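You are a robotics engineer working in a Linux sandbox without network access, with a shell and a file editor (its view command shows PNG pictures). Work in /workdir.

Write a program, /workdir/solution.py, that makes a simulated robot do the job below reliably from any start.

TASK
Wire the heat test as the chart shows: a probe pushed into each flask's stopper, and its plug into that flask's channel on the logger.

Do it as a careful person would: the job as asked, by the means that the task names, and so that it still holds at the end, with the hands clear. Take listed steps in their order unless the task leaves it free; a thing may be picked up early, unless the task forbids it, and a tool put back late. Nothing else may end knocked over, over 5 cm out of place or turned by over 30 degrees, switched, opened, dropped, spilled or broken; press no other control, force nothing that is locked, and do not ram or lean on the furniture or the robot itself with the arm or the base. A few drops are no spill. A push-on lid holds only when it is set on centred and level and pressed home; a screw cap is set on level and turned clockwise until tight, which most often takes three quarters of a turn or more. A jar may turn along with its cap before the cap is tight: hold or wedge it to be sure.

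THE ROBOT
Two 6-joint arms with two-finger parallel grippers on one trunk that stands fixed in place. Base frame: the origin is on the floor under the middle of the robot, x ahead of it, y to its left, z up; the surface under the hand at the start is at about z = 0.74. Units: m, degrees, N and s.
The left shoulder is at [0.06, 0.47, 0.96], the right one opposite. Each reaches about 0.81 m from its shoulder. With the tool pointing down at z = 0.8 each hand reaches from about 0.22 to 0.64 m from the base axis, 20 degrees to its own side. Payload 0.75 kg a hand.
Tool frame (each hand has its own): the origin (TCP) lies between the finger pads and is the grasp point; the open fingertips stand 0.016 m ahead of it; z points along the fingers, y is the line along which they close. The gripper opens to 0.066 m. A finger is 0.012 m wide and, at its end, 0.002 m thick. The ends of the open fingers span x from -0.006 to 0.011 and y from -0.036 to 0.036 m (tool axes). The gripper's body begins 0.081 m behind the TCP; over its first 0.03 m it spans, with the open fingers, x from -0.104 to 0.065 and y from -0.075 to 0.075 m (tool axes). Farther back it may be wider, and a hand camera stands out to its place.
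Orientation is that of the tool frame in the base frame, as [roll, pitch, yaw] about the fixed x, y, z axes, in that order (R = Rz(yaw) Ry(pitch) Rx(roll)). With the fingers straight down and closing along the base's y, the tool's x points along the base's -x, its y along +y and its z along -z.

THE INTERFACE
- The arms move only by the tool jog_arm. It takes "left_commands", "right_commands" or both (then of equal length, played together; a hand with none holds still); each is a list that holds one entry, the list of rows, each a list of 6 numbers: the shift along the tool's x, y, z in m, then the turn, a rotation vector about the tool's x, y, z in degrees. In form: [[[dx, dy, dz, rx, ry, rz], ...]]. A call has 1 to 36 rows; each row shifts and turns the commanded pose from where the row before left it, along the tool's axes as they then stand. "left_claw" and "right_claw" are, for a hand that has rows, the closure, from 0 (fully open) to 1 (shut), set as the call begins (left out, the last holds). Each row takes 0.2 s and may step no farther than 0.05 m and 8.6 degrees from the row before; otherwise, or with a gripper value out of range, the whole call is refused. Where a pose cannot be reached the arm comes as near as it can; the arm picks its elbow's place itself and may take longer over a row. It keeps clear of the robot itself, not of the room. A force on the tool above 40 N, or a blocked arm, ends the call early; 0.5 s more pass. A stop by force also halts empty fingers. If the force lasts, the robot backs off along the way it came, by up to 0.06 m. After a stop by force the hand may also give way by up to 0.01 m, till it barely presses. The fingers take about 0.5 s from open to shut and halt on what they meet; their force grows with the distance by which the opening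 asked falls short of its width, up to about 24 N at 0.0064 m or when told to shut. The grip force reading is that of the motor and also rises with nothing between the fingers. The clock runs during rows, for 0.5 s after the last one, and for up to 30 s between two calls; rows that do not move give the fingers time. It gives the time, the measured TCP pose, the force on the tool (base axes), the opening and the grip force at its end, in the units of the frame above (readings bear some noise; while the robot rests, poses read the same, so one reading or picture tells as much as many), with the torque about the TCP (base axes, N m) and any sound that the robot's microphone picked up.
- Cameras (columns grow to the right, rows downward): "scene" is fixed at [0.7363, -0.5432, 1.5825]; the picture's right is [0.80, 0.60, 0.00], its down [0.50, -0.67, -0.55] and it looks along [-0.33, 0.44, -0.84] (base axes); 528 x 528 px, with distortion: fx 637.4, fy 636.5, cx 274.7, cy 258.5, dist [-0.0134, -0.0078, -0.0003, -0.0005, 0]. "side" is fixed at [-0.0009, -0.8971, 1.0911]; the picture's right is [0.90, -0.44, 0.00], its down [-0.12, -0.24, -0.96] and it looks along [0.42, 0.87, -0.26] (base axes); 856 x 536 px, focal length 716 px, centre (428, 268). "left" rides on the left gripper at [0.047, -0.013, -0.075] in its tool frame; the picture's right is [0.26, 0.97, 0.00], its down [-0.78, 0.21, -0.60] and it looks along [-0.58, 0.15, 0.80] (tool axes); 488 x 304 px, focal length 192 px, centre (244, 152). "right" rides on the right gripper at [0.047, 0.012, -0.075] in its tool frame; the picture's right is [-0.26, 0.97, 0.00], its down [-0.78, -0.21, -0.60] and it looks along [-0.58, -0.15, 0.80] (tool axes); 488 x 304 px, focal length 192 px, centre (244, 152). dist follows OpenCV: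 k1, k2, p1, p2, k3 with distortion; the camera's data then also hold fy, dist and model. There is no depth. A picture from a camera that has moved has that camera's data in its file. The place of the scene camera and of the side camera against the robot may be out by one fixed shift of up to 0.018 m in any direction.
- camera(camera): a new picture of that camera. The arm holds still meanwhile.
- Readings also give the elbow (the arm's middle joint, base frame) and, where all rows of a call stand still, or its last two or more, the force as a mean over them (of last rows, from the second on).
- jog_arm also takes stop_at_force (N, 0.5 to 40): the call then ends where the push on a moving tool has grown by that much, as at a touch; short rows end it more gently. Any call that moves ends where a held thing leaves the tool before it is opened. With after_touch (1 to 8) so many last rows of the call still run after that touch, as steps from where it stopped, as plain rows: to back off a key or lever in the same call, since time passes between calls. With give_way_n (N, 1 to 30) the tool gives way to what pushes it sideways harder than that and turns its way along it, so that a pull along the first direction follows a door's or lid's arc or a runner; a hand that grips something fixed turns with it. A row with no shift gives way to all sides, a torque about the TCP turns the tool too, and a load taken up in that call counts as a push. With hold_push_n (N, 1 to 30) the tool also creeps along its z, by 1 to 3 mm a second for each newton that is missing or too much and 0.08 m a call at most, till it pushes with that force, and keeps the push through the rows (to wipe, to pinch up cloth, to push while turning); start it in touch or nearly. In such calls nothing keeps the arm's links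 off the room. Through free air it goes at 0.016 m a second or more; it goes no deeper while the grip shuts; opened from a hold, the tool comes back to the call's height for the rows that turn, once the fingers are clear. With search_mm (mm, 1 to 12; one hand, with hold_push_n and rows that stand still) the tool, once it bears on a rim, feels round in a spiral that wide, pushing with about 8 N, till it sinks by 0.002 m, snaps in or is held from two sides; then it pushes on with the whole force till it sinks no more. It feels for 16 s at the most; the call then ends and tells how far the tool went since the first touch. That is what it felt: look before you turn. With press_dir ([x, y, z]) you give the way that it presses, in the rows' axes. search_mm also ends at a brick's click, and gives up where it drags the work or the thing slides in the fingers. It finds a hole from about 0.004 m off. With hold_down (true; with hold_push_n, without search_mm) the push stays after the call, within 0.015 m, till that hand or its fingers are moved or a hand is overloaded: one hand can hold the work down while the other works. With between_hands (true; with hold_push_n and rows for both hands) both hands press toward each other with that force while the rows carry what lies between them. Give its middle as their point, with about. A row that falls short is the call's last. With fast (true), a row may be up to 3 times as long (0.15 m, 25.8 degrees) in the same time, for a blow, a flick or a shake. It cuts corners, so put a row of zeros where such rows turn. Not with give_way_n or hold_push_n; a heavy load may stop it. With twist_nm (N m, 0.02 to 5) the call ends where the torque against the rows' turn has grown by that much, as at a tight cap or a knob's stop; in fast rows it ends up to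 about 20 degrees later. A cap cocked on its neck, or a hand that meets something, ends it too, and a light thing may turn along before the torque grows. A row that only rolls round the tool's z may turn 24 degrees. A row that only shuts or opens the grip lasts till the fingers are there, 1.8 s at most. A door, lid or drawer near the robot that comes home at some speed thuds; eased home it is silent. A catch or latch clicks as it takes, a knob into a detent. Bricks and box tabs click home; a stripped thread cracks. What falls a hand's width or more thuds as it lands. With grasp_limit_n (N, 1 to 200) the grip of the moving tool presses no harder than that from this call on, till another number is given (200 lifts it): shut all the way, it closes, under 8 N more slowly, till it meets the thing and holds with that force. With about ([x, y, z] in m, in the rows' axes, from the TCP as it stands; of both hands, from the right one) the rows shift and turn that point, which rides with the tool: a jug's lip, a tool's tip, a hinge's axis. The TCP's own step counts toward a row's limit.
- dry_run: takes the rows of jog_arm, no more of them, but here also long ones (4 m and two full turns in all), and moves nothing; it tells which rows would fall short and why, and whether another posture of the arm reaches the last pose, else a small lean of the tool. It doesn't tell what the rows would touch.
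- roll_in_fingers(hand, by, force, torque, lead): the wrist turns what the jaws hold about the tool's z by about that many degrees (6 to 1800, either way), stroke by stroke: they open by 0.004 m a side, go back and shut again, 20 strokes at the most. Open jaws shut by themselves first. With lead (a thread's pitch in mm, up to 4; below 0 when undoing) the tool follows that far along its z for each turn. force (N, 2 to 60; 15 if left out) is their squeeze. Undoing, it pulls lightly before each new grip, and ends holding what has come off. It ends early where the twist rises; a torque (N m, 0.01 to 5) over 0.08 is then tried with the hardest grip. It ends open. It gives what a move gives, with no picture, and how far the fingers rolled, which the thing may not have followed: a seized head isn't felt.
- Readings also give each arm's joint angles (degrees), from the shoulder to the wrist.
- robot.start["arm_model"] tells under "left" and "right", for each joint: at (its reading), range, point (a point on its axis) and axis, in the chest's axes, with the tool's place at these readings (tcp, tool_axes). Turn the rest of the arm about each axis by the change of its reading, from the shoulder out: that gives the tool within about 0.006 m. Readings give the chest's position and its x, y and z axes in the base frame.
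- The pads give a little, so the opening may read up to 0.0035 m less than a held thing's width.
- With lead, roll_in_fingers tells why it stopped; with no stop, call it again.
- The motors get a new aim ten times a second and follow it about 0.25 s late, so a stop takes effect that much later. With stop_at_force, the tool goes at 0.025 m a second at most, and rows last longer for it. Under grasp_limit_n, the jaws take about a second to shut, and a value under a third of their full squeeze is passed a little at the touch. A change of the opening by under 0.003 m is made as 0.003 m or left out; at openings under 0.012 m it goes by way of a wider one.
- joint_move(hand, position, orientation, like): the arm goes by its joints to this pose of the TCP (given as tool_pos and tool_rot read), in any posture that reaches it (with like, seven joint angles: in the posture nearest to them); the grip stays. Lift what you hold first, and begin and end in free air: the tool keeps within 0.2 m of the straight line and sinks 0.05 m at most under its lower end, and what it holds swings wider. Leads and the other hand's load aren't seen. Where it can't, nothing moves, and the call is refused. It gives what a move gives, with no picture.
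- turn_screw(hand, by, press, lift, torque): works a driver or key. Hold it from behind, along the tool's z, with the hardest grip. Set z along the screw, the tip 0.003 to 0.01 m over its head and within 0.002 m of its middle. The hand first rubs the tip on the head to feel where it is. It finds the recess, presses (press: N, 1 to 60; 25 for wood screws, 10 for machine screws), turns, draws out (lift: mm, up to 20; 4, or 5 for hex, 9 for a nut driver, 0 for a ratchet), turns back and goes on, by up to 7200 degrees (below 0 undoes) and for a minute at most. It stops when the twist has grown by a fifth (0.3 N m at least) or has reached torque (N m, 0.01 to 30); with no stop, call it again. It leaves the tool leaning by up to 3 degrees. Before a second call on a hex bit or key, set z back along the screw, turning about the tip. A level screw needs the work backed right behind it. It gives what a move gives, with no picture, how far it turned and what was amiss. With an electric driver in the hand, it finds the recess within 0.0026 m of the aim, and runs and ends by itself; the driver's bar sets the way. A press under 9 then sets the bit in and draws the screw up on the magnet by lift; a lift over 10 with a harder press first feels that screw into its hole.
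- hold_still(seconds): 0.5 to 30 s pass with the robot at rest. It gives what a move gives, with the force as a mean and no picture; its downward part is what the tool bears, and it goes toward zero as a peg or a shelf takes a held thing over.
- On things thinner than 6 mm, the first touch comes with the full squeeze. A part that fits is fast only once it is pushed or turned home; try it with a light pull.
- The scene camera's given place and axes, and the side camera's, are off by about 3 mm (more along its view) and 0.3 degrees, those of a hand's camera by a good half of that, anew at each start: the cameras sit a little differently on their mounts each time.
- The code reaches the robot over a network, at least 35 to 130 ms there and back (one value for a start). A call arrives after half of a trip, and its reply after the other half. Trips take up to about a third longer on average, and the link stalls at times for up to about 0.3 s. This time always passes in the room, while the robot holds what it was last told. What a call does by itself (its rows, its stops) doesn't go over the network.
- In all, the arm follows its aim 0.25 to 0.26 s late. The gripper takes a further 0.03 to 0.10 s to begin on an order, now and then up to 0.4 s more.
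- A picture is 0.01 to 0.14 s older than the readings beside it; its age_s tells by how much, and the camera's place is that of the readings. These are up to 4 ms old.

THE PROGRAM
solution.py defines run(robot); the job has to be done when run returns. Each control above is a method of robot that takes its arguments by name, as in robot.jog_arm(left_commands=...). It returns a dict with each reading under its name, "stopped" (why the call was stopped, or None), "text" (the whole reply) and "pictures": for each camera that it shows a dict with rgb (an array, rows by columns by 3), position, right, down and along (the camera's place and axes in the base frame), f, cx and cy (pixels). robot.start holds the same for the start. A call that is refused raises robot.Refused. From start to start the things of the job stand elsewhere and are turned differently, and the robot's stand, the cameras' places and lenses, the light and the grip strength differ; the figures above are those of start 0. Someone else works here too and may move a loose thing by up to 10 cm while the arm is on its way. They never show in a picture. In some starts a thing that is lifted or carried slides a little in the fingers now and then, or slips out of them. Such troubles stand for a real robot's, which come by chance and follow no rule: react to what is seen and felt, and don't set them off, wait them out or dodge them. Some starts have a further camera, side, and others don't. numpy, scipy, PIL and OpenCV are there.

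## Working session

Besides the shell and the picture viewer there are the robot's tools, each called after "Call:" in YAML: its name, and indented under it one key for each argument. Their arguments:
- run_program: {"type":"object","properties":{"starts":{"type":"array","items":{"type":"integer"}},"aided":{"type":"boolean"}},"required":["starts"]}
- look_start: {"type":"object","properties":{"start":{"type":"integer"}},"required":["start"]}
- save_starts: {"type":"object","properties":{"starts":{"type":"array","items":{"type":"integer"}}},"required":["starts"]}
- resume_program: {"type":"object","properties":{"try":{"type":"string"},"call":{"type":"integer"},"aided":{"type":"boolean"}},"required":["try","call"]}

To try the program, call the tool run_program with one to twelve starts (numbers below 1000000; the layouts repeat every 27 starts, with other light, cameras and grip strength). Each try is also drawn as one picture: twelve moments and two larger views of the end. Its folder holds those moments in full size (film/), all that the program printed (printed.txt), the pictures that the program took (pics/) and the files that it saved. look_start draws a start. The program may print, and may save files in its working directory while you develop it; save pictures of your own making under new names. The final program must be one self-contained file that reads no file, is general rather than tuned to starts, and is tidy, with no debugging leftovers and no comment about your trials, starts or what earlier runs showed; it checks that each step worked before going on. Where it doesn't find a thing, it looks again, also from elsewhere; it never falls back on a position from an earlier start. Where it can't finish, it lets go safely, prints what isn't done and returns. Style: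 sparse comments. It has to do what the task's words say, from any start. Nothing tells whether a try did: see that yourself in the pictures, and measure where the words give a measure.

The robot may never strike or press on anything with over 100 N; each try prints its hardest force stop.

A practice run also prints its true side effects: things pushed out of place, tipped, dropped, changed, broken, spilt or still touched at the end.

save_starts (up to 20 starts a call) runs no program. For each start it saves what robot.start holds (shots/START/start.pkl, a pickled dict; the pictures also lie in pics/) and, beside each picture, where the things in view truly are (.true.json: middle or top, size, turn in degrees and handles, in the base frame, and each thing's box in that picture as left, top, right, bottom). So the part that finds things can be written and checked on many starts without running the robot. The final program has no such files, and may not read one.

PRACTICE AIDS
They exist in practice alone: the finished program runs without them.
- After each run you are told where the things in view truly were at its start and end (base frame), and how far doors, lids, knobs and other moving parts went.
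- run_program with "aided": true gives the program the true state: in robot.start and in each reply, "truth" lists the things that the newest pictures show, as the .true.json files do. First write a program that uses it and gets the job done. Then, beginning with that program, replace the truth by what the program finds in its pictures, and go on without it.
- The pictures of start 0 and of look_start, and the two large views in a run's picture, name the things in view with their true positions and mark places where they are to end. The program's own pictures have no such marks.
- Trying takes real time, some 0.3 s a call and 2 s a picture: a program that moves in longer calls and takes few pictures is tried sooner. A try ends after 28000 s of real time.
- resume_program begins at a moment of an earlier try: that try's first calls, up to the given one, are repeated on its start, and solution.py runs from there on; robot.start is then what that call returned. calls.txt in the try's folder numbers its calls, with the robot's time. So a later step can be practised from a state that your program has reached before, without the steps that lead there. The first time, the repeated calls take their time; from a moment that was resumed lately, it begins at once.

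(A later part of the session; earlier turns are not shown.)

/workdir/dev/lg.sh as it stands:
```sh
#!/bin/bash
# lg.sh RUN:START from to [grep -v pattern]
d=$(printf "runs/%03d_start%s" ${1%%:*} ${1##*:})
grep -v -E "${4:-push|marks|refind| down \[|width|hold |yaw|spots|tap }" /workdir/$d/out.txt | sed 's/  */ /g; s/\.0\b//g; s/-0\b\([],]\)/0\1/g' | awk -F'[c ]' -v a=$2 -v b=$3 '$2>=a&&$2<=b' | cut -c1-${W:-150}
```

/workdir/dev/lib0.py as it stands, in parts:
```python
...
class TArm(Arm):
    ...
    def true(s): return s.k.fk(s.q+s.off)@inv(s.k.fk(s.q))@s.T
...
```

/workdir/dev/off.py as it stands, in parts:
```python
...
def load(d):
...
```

Call:
run_program:
  starts: [237,238,239,240,241,242,243,244,245,246,247,249]

```text
start 237: the program ran to its end; ended at 1001 s after 791 calls; force stops 0; side effects: none; picture: runs/054_start237/film.png
truly, at the start (base frame, m): probe lead middle [0.222, -0.001, 0.743]; temperature probe middle [0.225, 0.343, 0.747], turned -1.0 degrees; logger plug middle [0.214, -0.324, 0.747], turned 179.0 degrees; probe lead middle [0.266, 0.007, 0.743]; temperature probe middle [0.271, 0.339, 0.747], turned -1.0 degrees; logger plug middle [0.258, -0.304, 0.747], turned 179.0 degrees; probe lead middle [0.308, -0.008, 0.743]; temperature probe middle [0.307, 0.336, 0.747], turned 0.0 degrees; logger plug middle [0.307, -0.331, 0.747], turned 180.0 degrees; probe lead middle [0.35, 0.002, 0.743]; temperature probe middle [0.344, 0.334, 0.747], turned 1.0 degrees; logger plug middle [0.352, -0.309, 0.747], turned -179.0 degrees; probe lead middle [0.391, -0.008, 0.743]; temperature probe middle [0.387, 0.336, 0.747], turned 0.0 degrees; logger plug middle [0.387, -0.331, 0.747], turned 180.0 degrees;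 test flask middle [0.495, 0.102, 0.839], turned -90.0 degrees
truly, at the end (base frame, m): probe lead middle [0.462, -0.044, 0.883]; temperature probe middle [0.495, 0.168, 0.931], turned 32.0 degrees; logger plug middle [0.464, -0.284, 0.804], turned 148.0 degrees; probe lead middle [0.457, -0.042, 0.863]; temperature probe middle [0.495, 0.036, 0.931], turned 20.0 degrees; logger plug middle [0.457, -0.208, 0.804], turned 158.0 degrees; probe lead middle [0.472, 0.08, 0.883]; temperature probe middle [0.495, 0.3, 0.931], turned 24.0 degrees; logger plug middle [0.454, -0.17, 0.804], turned 158.0 degrees; probe lead middle [0.484, 0.045, 0.852]; temperature probe middle [0.495, 0.102, 0.931], turned 21.0 degrees; logger plug middle [0.45, -0.132, 0.804], turned 168.0 degrees; probe lead middle [0.474, 0.105, 0.838]; temperature probe middle [0.495, 0.234, 0.931], turned 5.0 degrees; logger plug middle [0.447, -0.094, 0.804], turned 159.0 degrees; flask cup middle [0.34, 0.535, 0.76], turned -90.0 degrees
[c791 p140] All leads are wired as the chart shows.

start 238: the program ran to its end; ended at 998 s after 775 calls; force stops 0; side effects: none; picture: runs/054_start238/film.png
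truly, at the start (base frame, m): probe lead middle [0.238, -0.072, 0.743]; temperature probe middle [0.219, 0.272, 0.747], turned 3.0 degrees; logger plug middle [0.252, -0.394, 0.747], turned -177.0 degrees; probe lead middle [0.262, 0.05, 0.743]; temperature probe middle [0.267, 0.382, 0.747], turned -1.0 degrees; logger plug middle [0.255, -0.261, 0.747], turned 179.0 degrees; probe lead middle [0.384, -0.074, 0.743]; temperature probe middle [0.42, 0.267, 0.747], turned -3.0 degrees; logger plug middle [0.349, -0.395, 0.747], turned 174.0 degrees; probe lead middle [0.332, 0.063, 0.743]; temperature probe middle [0.323, 0.395, 0.747], turned 1.0 degrees; logger plug middle [0.336, -0.248, 0.747], turned -179.0 degrees; probe lead middle [0.401, 0.091, 0.743]; temperature probe middle [0.418, 0.434, 0.747], turned -3.0 degrees; logger plug middle [0.385, -0.231, 0.747], turned 177.0 degrees; test flask middle [0.495, 0.218, 0.839], turned -90.0 degrees
truly, at the end (base frame, m): probe lead middle [0.458, 0.021, 0.854]; temperature probe middle [0.495, 0.086, 0.931], turned 23.0 degrees; logger plug middle [0.457, -0.15, 0.804], turned 167.0 degrees; probe lead middle [0.487, 0.0, 0.911]; temperature probe middle [0.495, 0.218, 0.931], turned 18.0 degrees; logger plug middle [0.456, -0.226, 0.804], turned 157.0 degrees; probe lead middle [0.477, 0.163, 0.84]; temperature probe middle [0.495, 0.284, 0.931], turned 25.0 degrees; logger plug middle [0.459, -0.036, 0.804], turned 158.0 degrees; probe lead middle [0.477, 0.135, 0.907]; temperature probe middle [0.495, 0.349, 0.931], turned 28.0 degrees; logger plug middle [0.458, -0.112, 0.804], turned 168.0 degrees; probe lead middle [0.466, 0.098, 0.852]; temperature probe middle [0.496, 0.152, 0.931], turned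 -24.0 degrees; logger plug middle [0.458, -0.074, 0.804], turned 176.0 degrees; test flask middle [0.495, 0.349, 0.839], turned -89.0 degrees
[c775 p139] All leads are wired as the chart shows.

start 239: the program ran to its end; ended at 1188 s after 974 calls; force stops 0; side effects: none; picture: runs/054_start239/film.png
truly, at the start (base frame, m): probe lead middle [0.225, 0.187, 0.743]; temperature probe middle [0.228, 0.531, 0.747], turned -1.0 degrees; logger plug middle [0.217, -0.136, 0.747], turned 179.0 degrees; probe lead middle [0.269, 0.142, 0.743]; temperature probe middle [0.267, 0.474, 0.747], turned 0.0 degrees; logger plug middle [0.267, -0.169, 0.747], turned 180.0 degrees; probe lead middle [0.31, 0.124, 0.743]; temperature probe middle [0.309, 0.468, 0.747], turned 0.0 degrees; logger plug middle [0.308, -0.199, 0.747], turned 180.0 degrees; probe lead middle [0.349, 0.142, 0.743]; temperature probe middle [0.347, 0.474, 0.747], turned 0.0 degrees; logger plug middle [0.347, -0.169, 0.747], turned 180.0 degrees; probe lead middle [0.429, 0.083, 0.743]; temperature probe middle [0.443, 0.427, 0.747], turned 180.0 degrees; logger plug middle [0.406, -0.239, 0.748], turned -177.0 degrees; test flask middle [0.495, 0.252, 0.839], turned -90.0 degrees
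truly, at the end (base frame, m): probe lead middle [0.464, 0.118, 0.894]; temperature probe middle [0.495, 0.318, 0.931], turned 31.0 degrees; logger plug middle [0.442, -0.111, 0.804], turned -177.0 degrees; probe lead middle [0.458, 0.124, 0.86]; temperature probe middle [0.495, 0.186, 0.931], turned 20.0 degrees; logger plug middle [0.447, -0.036, 0.804], turned 168.0 degrees; probe lead middle [0.468, 0.242, 0.894]; temperature probe middle [0.495, 0.45, 0.931], turned 43.0 degrees; logger plug middle [0.45, 0.002, 0.804], turned 173.0 degrees; probe lead middle [0.487, 0.204, 0.859]; temperature probe middle [0.495, 0.252, 0.931], turned 9.0 degrees; logger plug middle [0.452, 0.04, 0.804], turned -170.0 degrees; probe lead middle [0.48, 0.269, 0.845]; temperature probe middle [0.495, 0.384, 0.931], turned 159.0 degrees; logger plug middle [0.455, 0.078, 0.804], turned 64.0 degrees; test flask middle [0.495, 0.45, 0.839], turned -90.0 degrees
[c974 p155] All leads are wired as the chart shows.

start 240: the program ran to its end; ended at 1054 s after 891 calls; force stops 0; side effects: none; picture: runs/054_start240/film.png
truly, at the start (base frame, m): probe lead middle [0.225, -0.049, 0.743]; temperature probe middle [0.23, 0.295, 0.747], turned -1.0 degrees; logger plug middle [0.216, -0.372, 0.747], turned 179.0 degrees; probe lead middle [0.267, -0.003, 0.743]; temperature probe middle [0.269, 0.329, 0.747], turned -1.0 degrees; logger plug middle [0.263, -0.314, 0.747], turned 179.0 degrees; probe lead middle [0.305, -0.016, 0.743]; temperature probe middle [0.307, 0.328, 0.747], turned -1.0 degrees; logger plug middle [0.3, -0.339, 0.747], turned 179.0 degrees; probe lead middle [0.349, -0.008, 0.743]; temperature probe middle [0.347, 0.324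, 0.747], turned 0.0 degrees; logger plug middle [0.347, -0.319, 0.747], turned 180.0 degrees; probe lead middle [0.42, 0.055, 0.743]; temperature probe middle [0.435, 0.399, 0.747], turned -3.0 degrees; logger plug middle [0.4, -0.267, 0.747], turned 177.0 degrees; test flask middle [0.495, 0.036, 0.839], turned -90.0 degrees
truly, at the end (base frame, m): probe lead middle [0.476, -0.044, 0.88]; temperature probe middle [0.495, 0.168, 0.931], turned 23.0 degrees; logger plug middle [0.481, -0.284, 0.804], turned 149.0 degrees; probe lead middle [0.476, -0.041, 0.858]; temperature probe middle [0.495, 0.036, 0.931], turned 21.0 degrees; logger plug middle [0.484, -0.208, 0.804], turned 163.0 degrees; probe lead middle [0.478, 0.079, 0.889]; temperature probe middle [0.496, 0.3, 0.931], turned 27.0 degrees; logger plug middle [0.485, -0.17, 0.804], turned 161.0 degrees; probe lead middle [0.477, 0.026, 0.85]; temperature probe middle [0.495, 0.102, 0.931], turned 21.0 degrees; logger plug middle [0.486, -0.132, 0.804], turned 165.0 degrees; probe lead middle [0.483, 0.109, 0.846]; temperature probe middle [0.495, 0.234, 0.931], turned 67.0 degrees; logger plug middle [0.488, -0.094, 0.804], turned 161.0 degrees; flask cup middle [0.34, 0.535, 0.76], turned -90.0 degrees
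[c891 p144] All leads are wired as the chart shows.

start 241: the program ran to its end; ended at 1247 s after 989 calls; force stops 0; side effects: none; picture: runs/054_start241/film.png
truly, at the start (base frame, m): probe lead middle [0.265, 0.126, 0.743]; temperature probe middle [0.267, 0.47, 0.747], turned -1.0 degrees; logger plug middle [0.259, -0.197, 0.747], turned 179.0 degrees; probe lead middle [0.286, 0.029, 0.743]; temperature probe middle [0.309, 0.36, 0.747], turned -4.0 degrees; logger plug middle [0.262, -0.281, 0.747], turned 176.0 degrees; probe lead middle [0.348, 0.09, 0.743]; temperature probe middle [0.35, 0.435, 0.747], turned -1.0 degrees; logger plug middle [0.343, -0.232, 0.747], turned 179.0 degrees; probe lead middle [0.443, 0.168, 0.743]; temperature probe middle [0.491, 0.496, 0.747], turned -8.0 degrees; logger plug middle [0.395, -0.14, 0.747], turned 171.0 degrees; probe lead middle [0.457, 0.017, 0.743]; temperature probe middle [0.482, 0.36, 0.747], turned -6.0 degrees; logger plug middle [0.427, -0.305, 0.747], turned 175.0 degrees; test flask middle [0.545, 0.268, 0.839], turned -90.0 degrees
truly, at the end (base frame, m): probe lead middle [0.509, 0.077, 0.878]; temperature probe middle [0.545, 0.268, 0.931], turned 31.0 degrees; logger plug middle [0.485, -0.151, 0.804], turned 153.0 degrees; probe lead middle [0.518, 0.092, 0.876]; temperature probe middle [0.545, 0.136, 0.931], turned 22.0 degrees; logger plug middle [0.489, -0.075, 0.804], turned 163.0 degrees; probe lead middle [0.507, 0.199, 0.874]; temperature probe middle [0.545, 0.4, 0.931], turned 45.0 degrees; logger plug middle [0.49, -0.037, 0.804], turned 165.0 degrees; probe lead middle [0.517, 0.175, 0.854]; temperature probe middle [0.545, 0.202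, 0.931], turned 113.0 degrees; logger plug middle [0.492, 0.001, 0.804], turned 175.0 degrees; probe lead middle [0.516, 0.219, 0.839]; temperature probe middle [0.545, 0.334, 0.931], turned 37.0 degrees; logger plug middle [0.494, 0.039, 0.804], turned -176.0 degrees; test flask middle [0.545, 0.4, 0.839], turned -90.0 degrees
[c393 p87] Trying again with the probe for socket 2: the probe is not seen between the fingers.
[c989 p165] All leads are wired as the chart shows.

start 242: the program ran to its end; ended at 978 s after 875 calls; force stops 0; side effects: none; picture: runs/054_start242/film.png
truly, at the start (base frame, m): probe lead middle [0.269, -0.001, 0.743]; temperature probe middle [0.258, 0.343, 0.747], turned 1.0 degrees; logger plug middle [0.275, -0.324, 0.747], turned -179.0 degrees; probe lead middle [0.32, -0.009, 0.743]; temperature probe middle [0.321, 0.323, 0.747], turned 0.0 degrees; logger plug middle [0.316, -0.32, 0.747], turned 180.0 degrees; probe lead middle [0.364, 0.007, 0.743]; temperature probe middle [0.357, 0.349, 0.747], turned 0.0 degrees; logger plug middle [0.362, -0.313, 0.747], turned -180.0 degrees; probe lead middle [0.357, -0.105, 0.743]; temperature probe middle [0.386, 0.225, 0.747], turned -4.0 degrees; logger plug middle [0.327, -0.414, 0.747], turned 174.0 degrees; probe lead middle [0.434, -0.12, 0.743]; temperature probe middle [0.434, 0.224, 0.747], turned -1.0 degrees; logger plug middle [0.427, -0.443, 0.747], turned 179.0 degrees; test flask middle [0.545, 0.168, 0.839], turned -90.0 degrees
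truly, at the end (base frame, m): probe lead middle [0.52, -0.029, 0.88]; temperature probe middle [0.545, 0.168, 0.931], turned 21.0 degrees; logger plug middle [0.531, -0.255, 0.804], turned 149.0 degrees; probe lead middle [0.519, -0.024, 0.863]; temperature probe middle [0.545, 0.036, 0.931], turned 21.0 degrees; logger plug middle [0.527, -0.179, 0.804], turned 159.0 degrees; probe lead middle [0.527, 0.066, 0.854]; temperature probe middle [0.545, 0.102, 0.931], turned 22.0 degrees; logger plug middle [0.522, -0.104, 0.804], turned 169.0 degrees; probe lead middle [0.527, 0.092, 0.898]; temperature probe middle [0.545, 0.3, 0.931], turned 29.0 degrees; logger plug middle [0.525, -0.142, 0.804], turned 164.0 degrees; probe lead middle [0.53, 0.123, 0.84]; temperature probe middle [0.545, 0.234, 0.931], turned 24.0 degrees; logger plug middle [0.52, -0.066, 0.804], turned 166.0 degrees; flask cup middle [0.39, 0.535, 0.76], turned -90.0 degrees
[c875 p141] All leads are wired as the chart shows.

start 243: the program ran to its end; ended at 952 s after 813 calls; force stops 0; side effects: none; picture: runs/054_start243/film.png
truly, at the start (base frame, m): probe lead middle [0.274, -0.087, 0.743]; temperature probe middle [0.261, 0.257, 0.747], turned 2.0 degrees; logger plug middle [0.28, -0.41, 0.747], turned -178.0 degrees; probe lead middle [0.319, -0.058, 0.743]; temperature probe middle [0.317, 0.274, 0.747], turned 0.0 degrees; logger plug middle [0.317, -0.369, 0.747], turned 180.0 degrees; probe lead middle [0.358, -0.058, 0.743]; temperature probe middle [0.357, 0.286, 0.747], turned 0.0 degrees; logger plug middle [0.357, -0.381, 0.747], turned 180.0 degrees; probe lead middle [0.399, -0.058, 0.743]; temperature probe middle [0.397, 0.274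, 0.747], turned 0.0 degrees; logger plug middle [0.397, -0.369, 0.747], turned 180.0 degrees; probe lead middle [0.431, -0.156, 0.743]; temperature probe middle [0.46, 0.187, 0.747], turned -6.0 degrees; logger plug middle [0.396, -0.477, 0.747], turned 174.0 degrees; test flask middle [0.545, 0.052, 0.839], turned -90.0 degrees
truly, at the end (base frame, m): probe lead middle [0.509, -0.067, 0.871]; temperature probe middle [0.545, 0.118, 0.931], turned 19.0 degrees; logger plug middle [0.502, -0.29, 0.804], turned 144.0 degrees; probe lead middle [0.511, -0.06, 0.859]; temperature probe middle [0.545, -0.014, 0.931], turned 2.0 degrees; logger plug middle [0.506, -0.214, 0.804], turned 164.0 degrees; probe lead middle [0.521, 0.055, 0.877]; temperature probe middle [0.545, 0.25, 0.931], turned 27.0 degrees; logger plug middle [0.508, -0.177, 0.804], turned 159.0 degrees; probe lead middle [0.529, 0.017, 0.86]; temperature probe middle [0.545, 0.052, 0.931], turned 21.0 degrees; logger plug middle [0.51, -0.139, 0.804], turned 159.0 degrees; probe lead middle [0.535, 0.079, 0.841]; temperature probe middle [0.545, 0.184, 0.931], turned 23.0 degrees; logger plug middle [0.512, -0.101, 0.804], turned 160.0 degrees; flask cup middle [0.39, 0.485, 0.76], turned -90.0 degrees
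[c813 p134] All leads are wired as the chart shows.

start 244: the program ran to its end; ended at 1020 s after 810 calls; force stops 0; side effects: none; picture: runs/054_start244/film.png
truly, at the start (base frame, m): probe lead middle [0.282, 0.016, 0.743]; temperature probe middle [0.278, 0.36, 0.747], turned 0.0 degrees; logger plug middle [0.281, -0.307, 0.747], turned -180.0 degrees; probe lead middle [0.319, 0.042, 0.743]; temperature probe middle [0.317, 0.374, 0.747], turned 0.0 degrees; logger plug middle [0.317, -0.269, 0.747], turned 180.0 degrees; probe lead middle [0.357, 0.042, 0.743]; temperature probe middle [0.357, 0.386, 0.747], turned 0.0 degrees; logger plug middle [0.357, -0.281, 0.747], turned 180.0 degrees; probe lead middle [0.359, -0.084, 0.743]; temperature probe middle [0.387, 0.247, 0.747], turned -5.0 degrees; logger plug middle [0.33, -0.393, 0.747], turned 173.0 degrees; probe lead middle [0.462, 0.087, 0.743]; temperature probe middle [0.485, 0.431, 0.747], turned -4.0 degrees; logger plug middle [0.435, -0.234, 0.747], turned 176.0 degrees; test flask middle [0.545, 0.086, 0.839], turned -90.0 degrees
truly, at the end (base frame, m): probe lead middle [0.511, 0.008, 0.884]; temperature probe middle [0.545, 0.218, 0.931], turned 18.0 degrees; logger plug middle [0.504, -0.229, 0.804], turned 143.0 degrees; probe lead middle [0.509, 0.01, 0.862]; temperature probe middle [0.545, 0.086, 0.931], turned 21.0 degrees; logger plug middle [0.501, -0.153, 0.804], turned 158.0 degrees; probe lead middle [0.522, 0.131, 0.894]; temperature probe middle [0.545, 0.35, 0.931], turned 28.0 degrees; logger plug middle [0.5, -0.115, 0.804], turned 158.0 degrees; probe lead middle [0.532, 0.098, 0.852]; temperature probe middle [0.546, 0.151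, 0.931], turned 16.0 degrees; logger plug middle [0.498, -0.077, 0.804], turned 165.0 degrees; probe lead middle [0.524, 0.158, 0.84]; temperature probe middle [0.545, 0.284, 0.931], turned 32.0 degrees; logger plug middle [0.497, -0.039, 0.804], turned -178.0 degrees; test flask middle [0.545, 0.35, 0.839], turned -90.0 degrees
[c810 p144] All leads are wired as the chart shows.

start 245: the program ran to its end; ended at 1148 s after 924 calls; force stops 0; side effects: none; picture: runs/054_start245/film.png
truly, at the start (base frame, m): probe lead middle [0.274, 0.052, 0.743]; temperature probe middle [0.269, 0.396, 0.747], turned 0.0 degrees; logger plug middle [0.274, -0.271, 0.747], turned -180.0 degrees; probe lead middle [0.316, 0.108, 0.743]; temperature probe middle [0.309, 0.44, 0.748], turned 1.0 degrees; logger plug middle [0.342, -0.201, 0.748], turned -161.0 degrees; probe lead middle [0.33, -0.045, 0.742]; temperature probe middle [0.356, 0.298, 0.748], turned -4.0 degrees; logger plug middle [0.308, -0.368, 0.748], turned 176.0 degrees; probe lead middle [0.392, 0.071, 0.743]; temperature probe middle [0.4, 0.403, 0.747], turned -2.0 degrees; logger plug middle [0.381, -0.24, 0.747], turned 178.0 degrees; probe lead middle [0.496, 0.03, 0.742]; temperature probe middle [0.477, 0.374, 0.747], turned 3.0 degrees; logger plug middle [0.508, -0.293, 0.748], turned 177.0 degrees; test flask middle [0.545, 0.152, 0.839], turned -90.0 degrees
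truly, at the end (base frame, m): probe lead middle [0.519, 0.02, 0.88]; temperature probe middle [0.544, 0.218, 0.931], turned 12.0 degrees; logger plug middle [0.527, -0.206, 0.804], turned 155.0 degrees; probe lead middle [0.53, 0.142, 0.902]; temperature probe middle [0.545, 0.35, 0.931], turned 28.0 degrees; logger plug middle [0.522, -0.092, 0.804], turned -177.0 degrees; probe lead middle [0.513, 0.035, 0.853]; temperature probe middle [0.545, 0.086, 0.931], turned 3.0 degrees; logger plug middle [0.523, -0.13, 0.804], turned -178.0 degrees; probe lead middle [0.529, 0.17, 0.844]; temperature probe middle [0.545, 0.284, 0.931], turned 14.0 degrees; logger plug middle [0.519, -0.016, 0.804], turned 176.0 degrees; probe lead middle [0.534, 0.107, 0.856]; temperature probe middle [0.545, 0.152, 0.931], turned 67.0 degrees; logger plug middle [0.52, -0.054, 0.804], turned 132.0 degrees; test flask middle [0.545, 0.35, 0.839], turned -90.0 degrees
[c117 p42] Trying again with the plug for socket 1: no single probe followed a plug.
[c924 p157] All leads are wired as the chart shows.

start 246: the program ran to its end; ended at 1249 s after 988 calls; force stops 0; side effects: none; picture: runs/054_start246/film.png
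truly, at the start (base frame, m): probe lead middle [0.263, 0.106, 0.743]; temperature probe middle [0.261, 0.45, 0.747], turned 0.0 degrees; logger plug middle [0.259, -0.217, 0.747], turned 180.0 degrees; probe lead middle [0.405, 0.017, 0.743]; temperature probe middle [0.468, 0.343, 0.747], turned -11.0 degrees; logger plug middle [0.345, -0.288, 0.747], turned 169.0 degrees; probe lead middle [0.342, 0.17, 0.743]; temperature probe middle [0.327, 0.514, 0.747], turned 2.0 degrees; logger plug middle [0.354, -0.153, 0.747], turned -178.0 degrees; probe lead middle [0.39, 0.131, 0.743]; temperature probe middle [0.377, 0.463, 0.747], turned 2.0 degrees; logger plug middle [0.399, -0.18, 0.747], turned -178.0 degrees; probe lead middle [0.44, 0.125, 0.743]; temperature probe middle [0.43, 0.468, 0.747], turned 1.0 degrees; logger plug middle [0.443, -0.198, 0.747], turned -179.0 degrees; test flask middle [0.545, 0.45, 0.839], turned -90.0 degrees
truly, at the end (base frame, m): probe lead middle [0.461, 0.187, 0.863]; temperature probe middle [0.545, 0.186, 0.931], turned 21.0 degrees; logger plug middle [0.36, 0.097, 0.804], turned 178.0 degrees; probe lead middle [0.442, 0.207, 0.885]; temperature probe middle [0.545, 0.318, 0.931], turned 29.0 degrees; logger plug middle [0.352, 0.021, 0.804], turned -152.0 degrees; probe lead middle [0.494, 0.311, 0.859]; temperature probe middle [0.545, 0.45, 0.931], turned 32.0 degrees; logger plug middle [0.364, 0.135, 0.804], turned -158.0 degrees; probe lead middle [0.508, 0.234, 0.847]; temperature probe middle [0.545, 0.252, 0.931], turned 22.0 degrees; logger plug middle [0.368, 0.172, 0.804], turned 172.0 degrees; probe lead middle [0.429, 0.366, 0.82]; temperature probe middle [0.546, 0.384, 0.931], turned 47.0 degrees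; logger plug middle [0.372, 0.21, 0.806], turned -164.0 degrees; test flask middle [0.545, 0.45, 0.839], turned -90.0 degrees
[c452 p100] Trying again with the plug for socket 3: the logger has moved.
[c454 p100] Going on although the left arm was held back.
[c827 p161] Trying again with the plug for socket 6: the logger has moved.
[c988 p182] All leads are wired as the chart shows.

start 247: the program ran to its end; ended at 912 s after 772 calls; force stops 0; side effects: none; picture: runs/054_start247/film.png
truly, at the start (base frame, m): probe lead middle [0.264, 0.053, 0.743]; temperature probe middle [0.253, 0.397, 0.747], turned 2.0 degrees; logger plug middle [0.27, -0.27, 0.747], turned -179.0 degrees; probe lead middle [0.317, 0.132, 0.743]; temperature probe middle [0.311, 0.464, 0.747], turned 1.0 degrees; logger plug middle [0.32, -0.179, 0.747], turned -179.0 degrees; probe lead middle [0.36, 0.146, 0.743]; temperature probe middle [0.361, 0.49, 0.747], turned 0.0 degrees; logger plug middle [0.356, -0.177, 0.747], turned 180.0 degrees; probe lead middle [0.379, -0.016, 0.743]; temperature probe middle [0.398, 0.315, 0.747], turned -4.0 degrees; logger plug middle [0.357, -0.327, 0.747], turned 176.0 degrees; probe lead middle [0.456, 0.069, 0.743]; temperature probe middle [0.46, 0.413, 0.747], turned -1.0 degrees; logger plug middle [0.447, -0.254, 0.747], turned 179.0 degrees; test flask middle [0.545, 0.334, 0.839], turned -90.0 degrees
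truly, at the end (base frame, m): probe lead middle [0.508, 0.07, 0.882]; temperature probe middle [0.545, 0.268, 0.931], turned 30.0 degrees; logger plug middle [0.508, -0.16, 0.804], turned 153.0 degrees; probe lead middle [0.524, 0.085, 0.87]; temperature probe middle [0.545, 0.136, 0.931], turned 20.0 degrees; logger plug middle [0.501, -0.084, 0.804], turned 168.0 degrees; probe lead middle [0.524, 0.192, 0.893]; temperature probe middle [0.545, 0.4, 0.931], turned 35.0 degrees; logger plug middle [0.498, -0.046, 0.804], turned 169.0 degrees; probe lead middle [0.533, 0.155, 0.858]; temperature probe middle [0.546, 0.202, 0.931], turned 21.0 degrees; logger plug middle [0.495, -0.008, 0.804], turned 173.0 degrees; probe lead middle [0.527, 0.216, 0.837]; temperature probe middle [0.545, 0.334, 0.931], turned 16.0 degrees; logger plug middle [0.491, 0.029, 0.804], turned 178.0 degrees; test flask middle [0.545, 0.4, 0.839], turned -90.0 degrees
[c772 p135] All leads are wired as the chart shows.

start 249: the program ran to its end; ended at 1007 s after 796 calls; force stops 0; side effects: none; picture: runs/054_start249/film.png
truly, at the start (base frame, m): probe lead middle [0.271, 0.053, 0.743]; temperature probe middle [0.272, 0.397, 0.747], turned -1.0 degrees; logger plug middle [0.265, -0.27, 0.747], turned 179.0 degrees; probe lead middle [0.307, 0.104, 0.743]; temperature probe middle [0.31, 0.436, 0.747], turned -1.0 degrees; logger plug middle [0.302, -0.207, 0.747], turned 179.0 degrees; probe lead middle [0.358, 0.092, 0.743]; temperature probe middle [0.357, 0.436, 0.747], turned 0.0 degrees; logger plug middle [0.357, -0.231, 0.747], turned 180.0 degrees; probe lead middle [0.399, 0.092, 0.743]; temperature probe middle [0.397, 0.424, 0.747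], turned 0.0 degrees; logger plug middle [0.397, -0.219, 0.747], turned 180.0 degrees; probe lead middle [0.436, -0.008, 0.743]; temperature probe middle [0.471, 0.334, 0.747], turned -6.0 degrees; logger plug middle [0.397, -0.329, 0.747], turned 174.0 degrees; test flask middle [0.545, 0.202, 0.839], turned -90.0 degrees
truly, at the end (base frame, m): probe lead middle [0.509, 0.074, 0.877]; temperature probe middle [0.546, 0.268, 0.931], turned 26.0 degrees; logger plug middle [0.51, -0.151, 0.804], turned 154.0 degrees; probe lead middle [0.507, 0.081, 0.862]; temperature probe middle [0.545, 0.136, 0.931], turned 21.0 degrees; logger plug middle [0.506, -0.076, 0.804], turned 168.0 degrees; probe lead middle [0.521, 0.199, 0.897]; temperature probe middle [0.545, 0.399, 0.931], turned 45.0 degrees; logger plug middle [0.504, -0.038, 0.804], turned 169.0 degrees; probe lead middle [0.537, 0.158, 0.858]; temperature probe middle [0.546, 0.202, 0.931], turned 21.0 degrees; logger plug middle [0.502, 0.0, 0.804], turned 174.0 degrees; probe lead middle [0.53, 0.216, 0.837]; temperature probe middle [0.545, 0.334, 0.931], turned -8.0 degrees; logger plug middle [0.5, 0.038, 0.804], turned -177.0 degrees; test flask middle [0.545, 0.399, 0.839], turned -91.0 degrees
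[c796 p137] All leads are wired as the chart shows.
```

```bash
cd /workdir && W=140 dev/lg.sh 54:246 56 990 'push|aim|tap|marks|pin|hold |refind|spots|tilts|chamfer|mouth|tip moved|plans|yaw|over|down|width|carry|scan' | head -70; W=140 dev/lg.sh 54:246 400 475 'push|aim|tap|marks|pin|hold |refind|spots|tilts|chamfer|mouth|tip moved|plans|yaw|over|down|width' | head -50
```

```text
[c56 p26] calibration 7707 3376 0.16303396665241476 
[c56 p26] [[ 0.5709 -0.2508 -0.2549 -2.4772 -1.3585 4.0179 0.0353 0.0812 0.1082 -0.1486 -0.5529 1.3971 0.1889 0.0183 0.0379]
[c56 p26] socket row 0.47860938
[c56 p26] holes [0.178, 0.169, 0.165, 0.16, 0.133, 0.078, 0.069, 0.068]
[c56 p26] chart [0.98 0.96 0.91 0.93 0.97] 0.23 0.33
[c56 p26] table 0.7428637111650132 wiring [[0, 1, 2, 3, 5], [3, 1, 4, 0, 2]] [[[0.269, 0.428], [0.335, 0.492], [0.385, 0.441], [0.438, 0.446
[c60 p28] logger 0.85 [0. 0.] 0
[c62 p29] == grasp plug 2 [ 0.4468 -0.201 ] [ 0.01 -1. ] [0. 0. 0.]
[c71 p31] lay plug 2 [ 0.32 -0.2 ] [ 0. -1.] True
[c83 p32] == grasp plug 2 [ 0.3197 -0.2003] [-0.08 -1. ] [43. 0. 0.]
[c98 p35] partner {2: 3}
[c102 p37] == grasp probe 3 [0.4401 0.404 ] [0.01 1. ] [43. 0. -6.]
[c133 p42] logger 0.68 [0. 0.] 0
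[c133 p42] logger 0.52 [8. 0.] 0
[c133 p42] logger 0.59 [-6. 0.] 0
[c170 p44] seat True 0.3
[c221 p50] seat True 0.8
[c228 p53] logger 0.85 [0. 0.] 0
[c232 p55] == grasp plug 1 [ 0.4027 -0.1816] [ 0.03 -1. ] [43. 0. 0.]
[c250 p58] partner {2: 3, 1: 2}
[c254 p60] == grasp probe 2 [0.3866 0.4115] [-0.02 1. ] [43. 0. 0.]
[c281 p65] logger 0.66 [0. 0.] 0
[c281 p65] logger 0.47 [ 8. -2.] 0
[c281 p65] logger 0.56 [-6. 0.] 0
[c316 p67] seat True 0
[c394 p85] seat True 0.8
[c398 p87] logger 0.81 [0. 0.] 0
[c400 p88] == grasp plug 0 [ 0.3644 -0.2403] [-0.14 -0.99] [43. 0. 0.]
[c412 p91] partner {2: 3, 1: 2, 0: 4}
[c421 p95] == grasp probe 4 [0.4938 0.2774] [0.48 0.88] [43. 15. -6.]
[c452 p100] logger 0.18 [-44. 52.] -10
[c452 p100] logger 0.22 [-60. 58.] -10
[c452 p100] logger 0.21 [-40. 50.] -10
[c452 p100] Trying again with the plug for socket 3: the logger has moved.
[c452 p100] lay probe 4 [0.38 0.44] [0. 1.] 0.49
[c454 p100] Going on although the left arm was held back.
[c454 p100] lay probe 4 [0.38 0.36] [0. 1.] 0.41
[c460 p100] lay plug 0 [ 0.36 -0.26] [ 0. -1.] True
[c476 p103] logger 0.71 [-68. 56.] -12
[c478 p104] == grasp plug 4 [ 0.3598 -0.154 ] [ 0.05 -1. ] [20. 0. 0.]
[c488 p106] lay plug 4 [ 0.34 -0.2 ] [ 0. -1.] True
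[c498 p107] == grasp plug 4 [ 0.3407 -0.2008] [ 0. -1.] [43. 0. 0.]
[c519 p112] partner {2: 3, 1: 2, 0: 4, 4: 1}
[c523 p114] == grasp probe 1 [0.3389 0.3888] [-0.02 1. ] [43. 0. 0.]
[c549 p119] logger 0.62 [2. 0.] -2
[c549 p119] logger 0.48 [10. -2.] -2
[c549 p119] logger 0.54 [-4. -2.] -2
[c587 p121] seat True 0.3
[c638 p127] seat True 1
[c645 p130] logger 0.76 [0. 0.] 0
[c647 p131] == grasp plug 3 [ 0.2632 -0.2193] [-0. -1.] [43. 0. 0.]
[c657 p133] partner {2: 3, 1: 2, 0: 4, 4: 1, 3: 0}
[c661 p135] == grasp probe 0 [0.2697 0.4249] [0. 1.] [43. 0. 0.]
[c688 p140] logger 0.57 [0. 0.] -2
[c688 p140] logger 0.51 [ 8. -2.] -2
[c688 p140] logger 0.49 [-6. 0.] -2
[c723 p142] seat True 0.3
[c776 p148] seat True 0.8
[c783 p151] logger 0.73 [0. 0.] 0
[c785 p152] == grasp plug 0 [ 0.3634 -0.2619] [-0.35 -0.94] [40. 0. 0.]
[c799 p156] == grasp probe 4 [0.4342 0.3541] [0.29 0.96] [43. 0. 0.]
[c827 p161] logger 0.17 [-58. 32.] -2
[c827 p161] logger 0.16 [-50. 38.] 0
[c827 p161] logger 0.17 [-50. 28.] 0
[c827 p161] Trying again with the plug for socket 6: the logger has moved.
[c827 p161] lay probe 4 [0.32 0.42] [0. 1.] 0.51
[c833 p161] lay plug 0 [ 0.3 -0.28] [-0.26 -0.97] True
[c849 p164] logger 0.63 [-84. 72.] 4
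[c851 p165] == grasp plug 0 [ 0.3003 -0.2776] [-0.48 -0.88] [43. 0. 0.]
[c866 p169] == grasp probe 4 [0.3647 0.334 ] [0.39 0.92] [40. 0. 0.]
[c400 p88] scan plug 1 looks; {0: [0, -1], 3: [0, 0], 4: [0, 0]} 3
[c400 p88] == grasp plug 0 [ 0.3644 -0.2403] [-0.14 -0.99] [43. 0. 0.]
[c412 p91] scan probe 1 looks; {0: [0, 0], 1: [0, -1], 4: [1, -20]} 3
[c412 p91] partner {2: 3, 1: 2, 0: 4}
[c416 p93] scan probe 1 looks; {0: [0, 0], 1: [-1, 0], 4: [0, 0]} 3
[c421 p95] scan probe 2 looks; {0: [0, 0], 1: [0, 0], 4: [-1, -64]} 3
[c421 p95] == grasp probe 4 [0.4938 0.2774] [0.48 0.88] [43. 15. -6.]
[c434 p97] carry plug [ 0.32 -0.25 0.82] 0.56 [-2.8 -3.4 1.9]
[c435 p97] carry plug [ 0.36 -0.2 0.83] 0.5 [-3.9 -4.7 0.7]
[c436 p97] carry probe [0.49 0.32 0.82] 0.54 [ 3.7 -4.2 -3.2]
[c437 p97] carry plug [ 0.39 -0.16 0.85] 0.48 [-3.8 -5.3 1.2]
[c438 p97] carry probe [0.48 0.35 0.86] 0.51 [ 4.8 -3.8 -1.7]
[c439 p97] carry plug [ 0.42 -0.11 0.88] 0.46 [-3.6 -5.3 0.7]
[c440 p97] carry probe [0.46 0.38 0.9 ] 0.49 [ 5.4 -5.7 -3.5]
[c441 p97] carry probe [0.44 0.4 0.94] 0.52 [ 5.5 -10. -4. ]
[c442 p97] carry plug [ 0.45 -0.07 0.91] 0.47 [-3.9 -5.3 1.2]
[c443 p97] carry probe [0.41 0.43 0.97] 0.5 [ 8. -12.5 -5. ]
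[c444 p97] carry plug [ 0.47 -0.02 0.95] 0.46 [-3.6 -7.1 -0.3]
[c445 p97] carry probe [0.38 0.46 0.99] 0.49 [ 7.4 -9.7 -3.5]
[c452 p100] logger 0.18 [-44. 52.] -10
[c452 p100] logger 0.22 [-60. 58.] -10
[c452 p100] logger 0.21 [-40. 50.] -10
[c452 p100] Trying again with the plug for socket 3: the logger has moved.
[c452 p100] lay probe 4 [0.38 0.44] [0. 1.] 0.49
[c454 p100] Going on although the left arm was held back.
[c454 p100] lay probe 4 [0.38 0.36] [0. 1.] 0.41
[c460 p100] lay plug 0 [ 0.36 -0.26] [ 0. -1.] True
[c473 p102] scan probe 2 looks; {0: [0, 0], 1: [2, 0], 4: [50, -5]} 3
```

View /workdir/runs/054_start246/film.png

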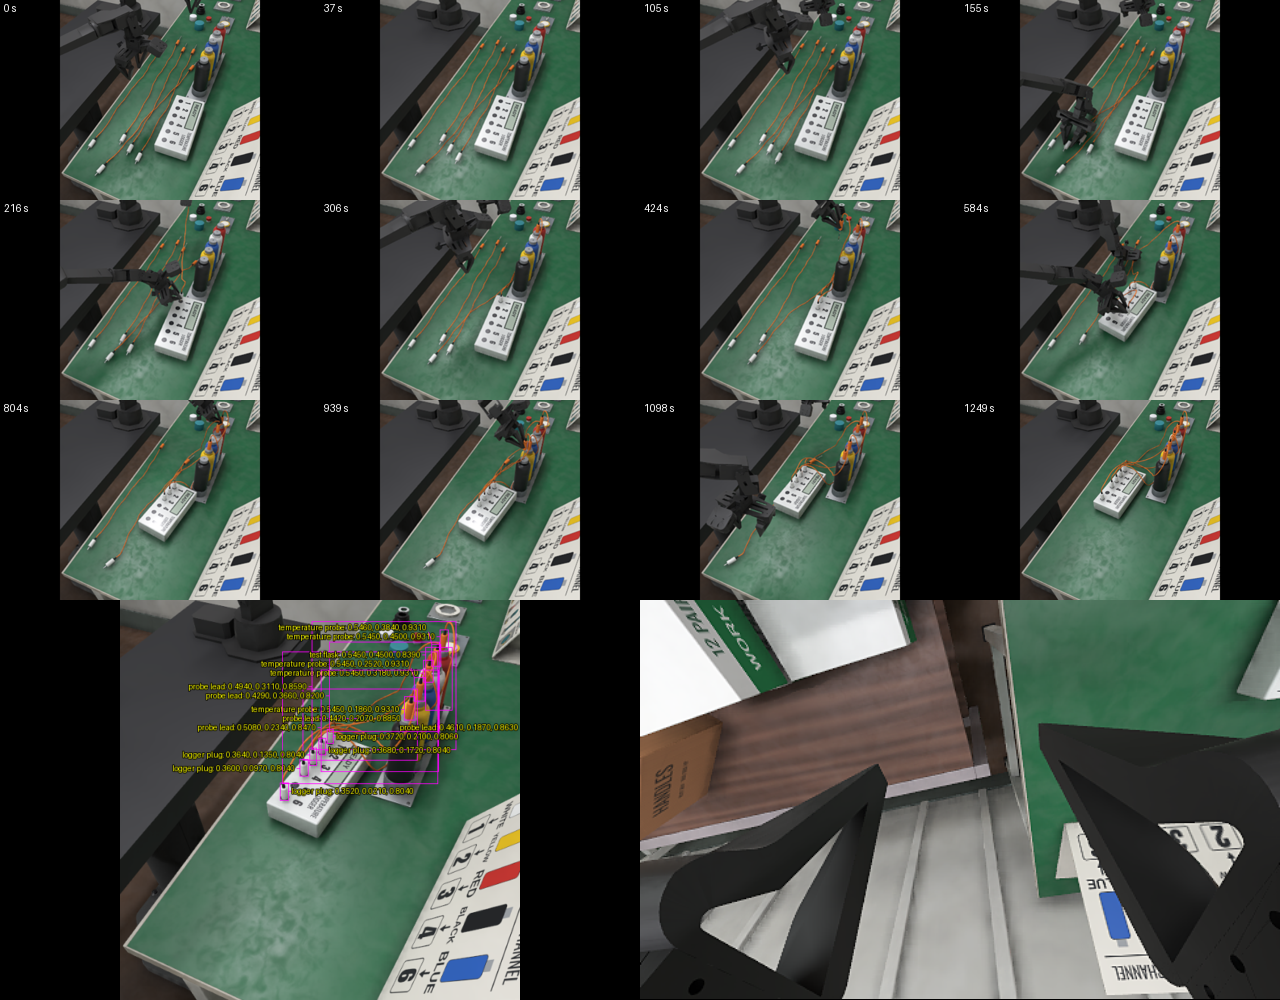

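```bash
cd /workdir && ls shots/3/ shots/3/pics; python3 - <<'EOF'
import json,glob,numpy as np
t=json.load(open(glob.glob('/workdir/shots/3/**/*scene.true.json',recursive=True)[0]))
print(str(t)[:900])
EOF
```

```text
shots/3/:
pics
start.pkl

shots/3/pics:
000_left.json
000_left.png
000_left.true.json
000_right.json
000_right.png
000_right.true.json
000_scene.json
000_scene.png
000_scene.true.json
000_side.json
000_side.png
000_side.true.json
{'time_s': 0.0, 'things': [{'name': 'probe lead', 'centre': [0.263, 0.106, 0.743], 'corners': [[0.26, -0.191, 0.747], [0.261, 0.403, 0.747], [0.261, 0.403, 0.747], [0.26, -0.191, 0.747]], 'top_z': 0.747, 'box': [269, 136, 375, 280]}, {'name': 'temperature probe', 'centre': [0.261, 0.45, 0.747], 'size': [0.015, 0.015, 0.098], 'yaw': 0.0, 'tilt': 90, 'foot_top_z': [0.737, 0.757], 'box': [429, 350, 464, 388]}, {'name': 'logger plug', 'centre': [0.26, -0.217, 0.747], 'size': [0.015, 0.015, 0.056], 'yaw': 180.0, 'tilt': 90, 'foot_top_z': [0.737, 0.757], 'box': [258, 121, 270, 137]}, {'name': 'probe lead', 'centre': [0.405, 0.017, 0.743], 'corners': [[0.459, 0.297, 0.747], [0.459, 0.297, 0.747], [0.35, -0.262, 0.747], [0.35, -0.262, 0.747]], 'top_z': 0.747, 'box': [220, 130, 305, 346]}, {'name': 'temperature probe', 'centre': [0.468, 0.343, 0.747], 'size': [0.015, 0.015, 0.098], 'yaw': -11.0, 
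```

```bash
cd /workdir && ls && wc -l src/*.py && diff -r src dev/src_ctx13a && echo same; ls runs | tail -20; ls shots | head -50
```

```text
build.py
dev
pics
runs
sheet.py
shots
solution.py
src
start0
truth.py
v
   85 src/a_geom.py
  191 src/b_arm.py
  148 src/c_shot.py
  304 src/d_find.py
  116 src/d_read.py
  231 src/e_room.py
  225 src/f_grasp.py
  260 src/g_fit.py
  227 src/h_loose.py
  228 src/i_job.py
 2015 total
same
047_start113
048_start113
049_start113
050_start113
051_start140
051_start167
052_start113
053_start113
054_start237
054_start238
054_start239
054_start240
054_start241
054_start242
054_start243
054_start244
054_start245
054_start246
054_start247
054_start249
0
1
10
11
12
13
14
15
16
17
18
19
2
20
21
22
23
24
25
26
3
4
5
6
7
8
9
```

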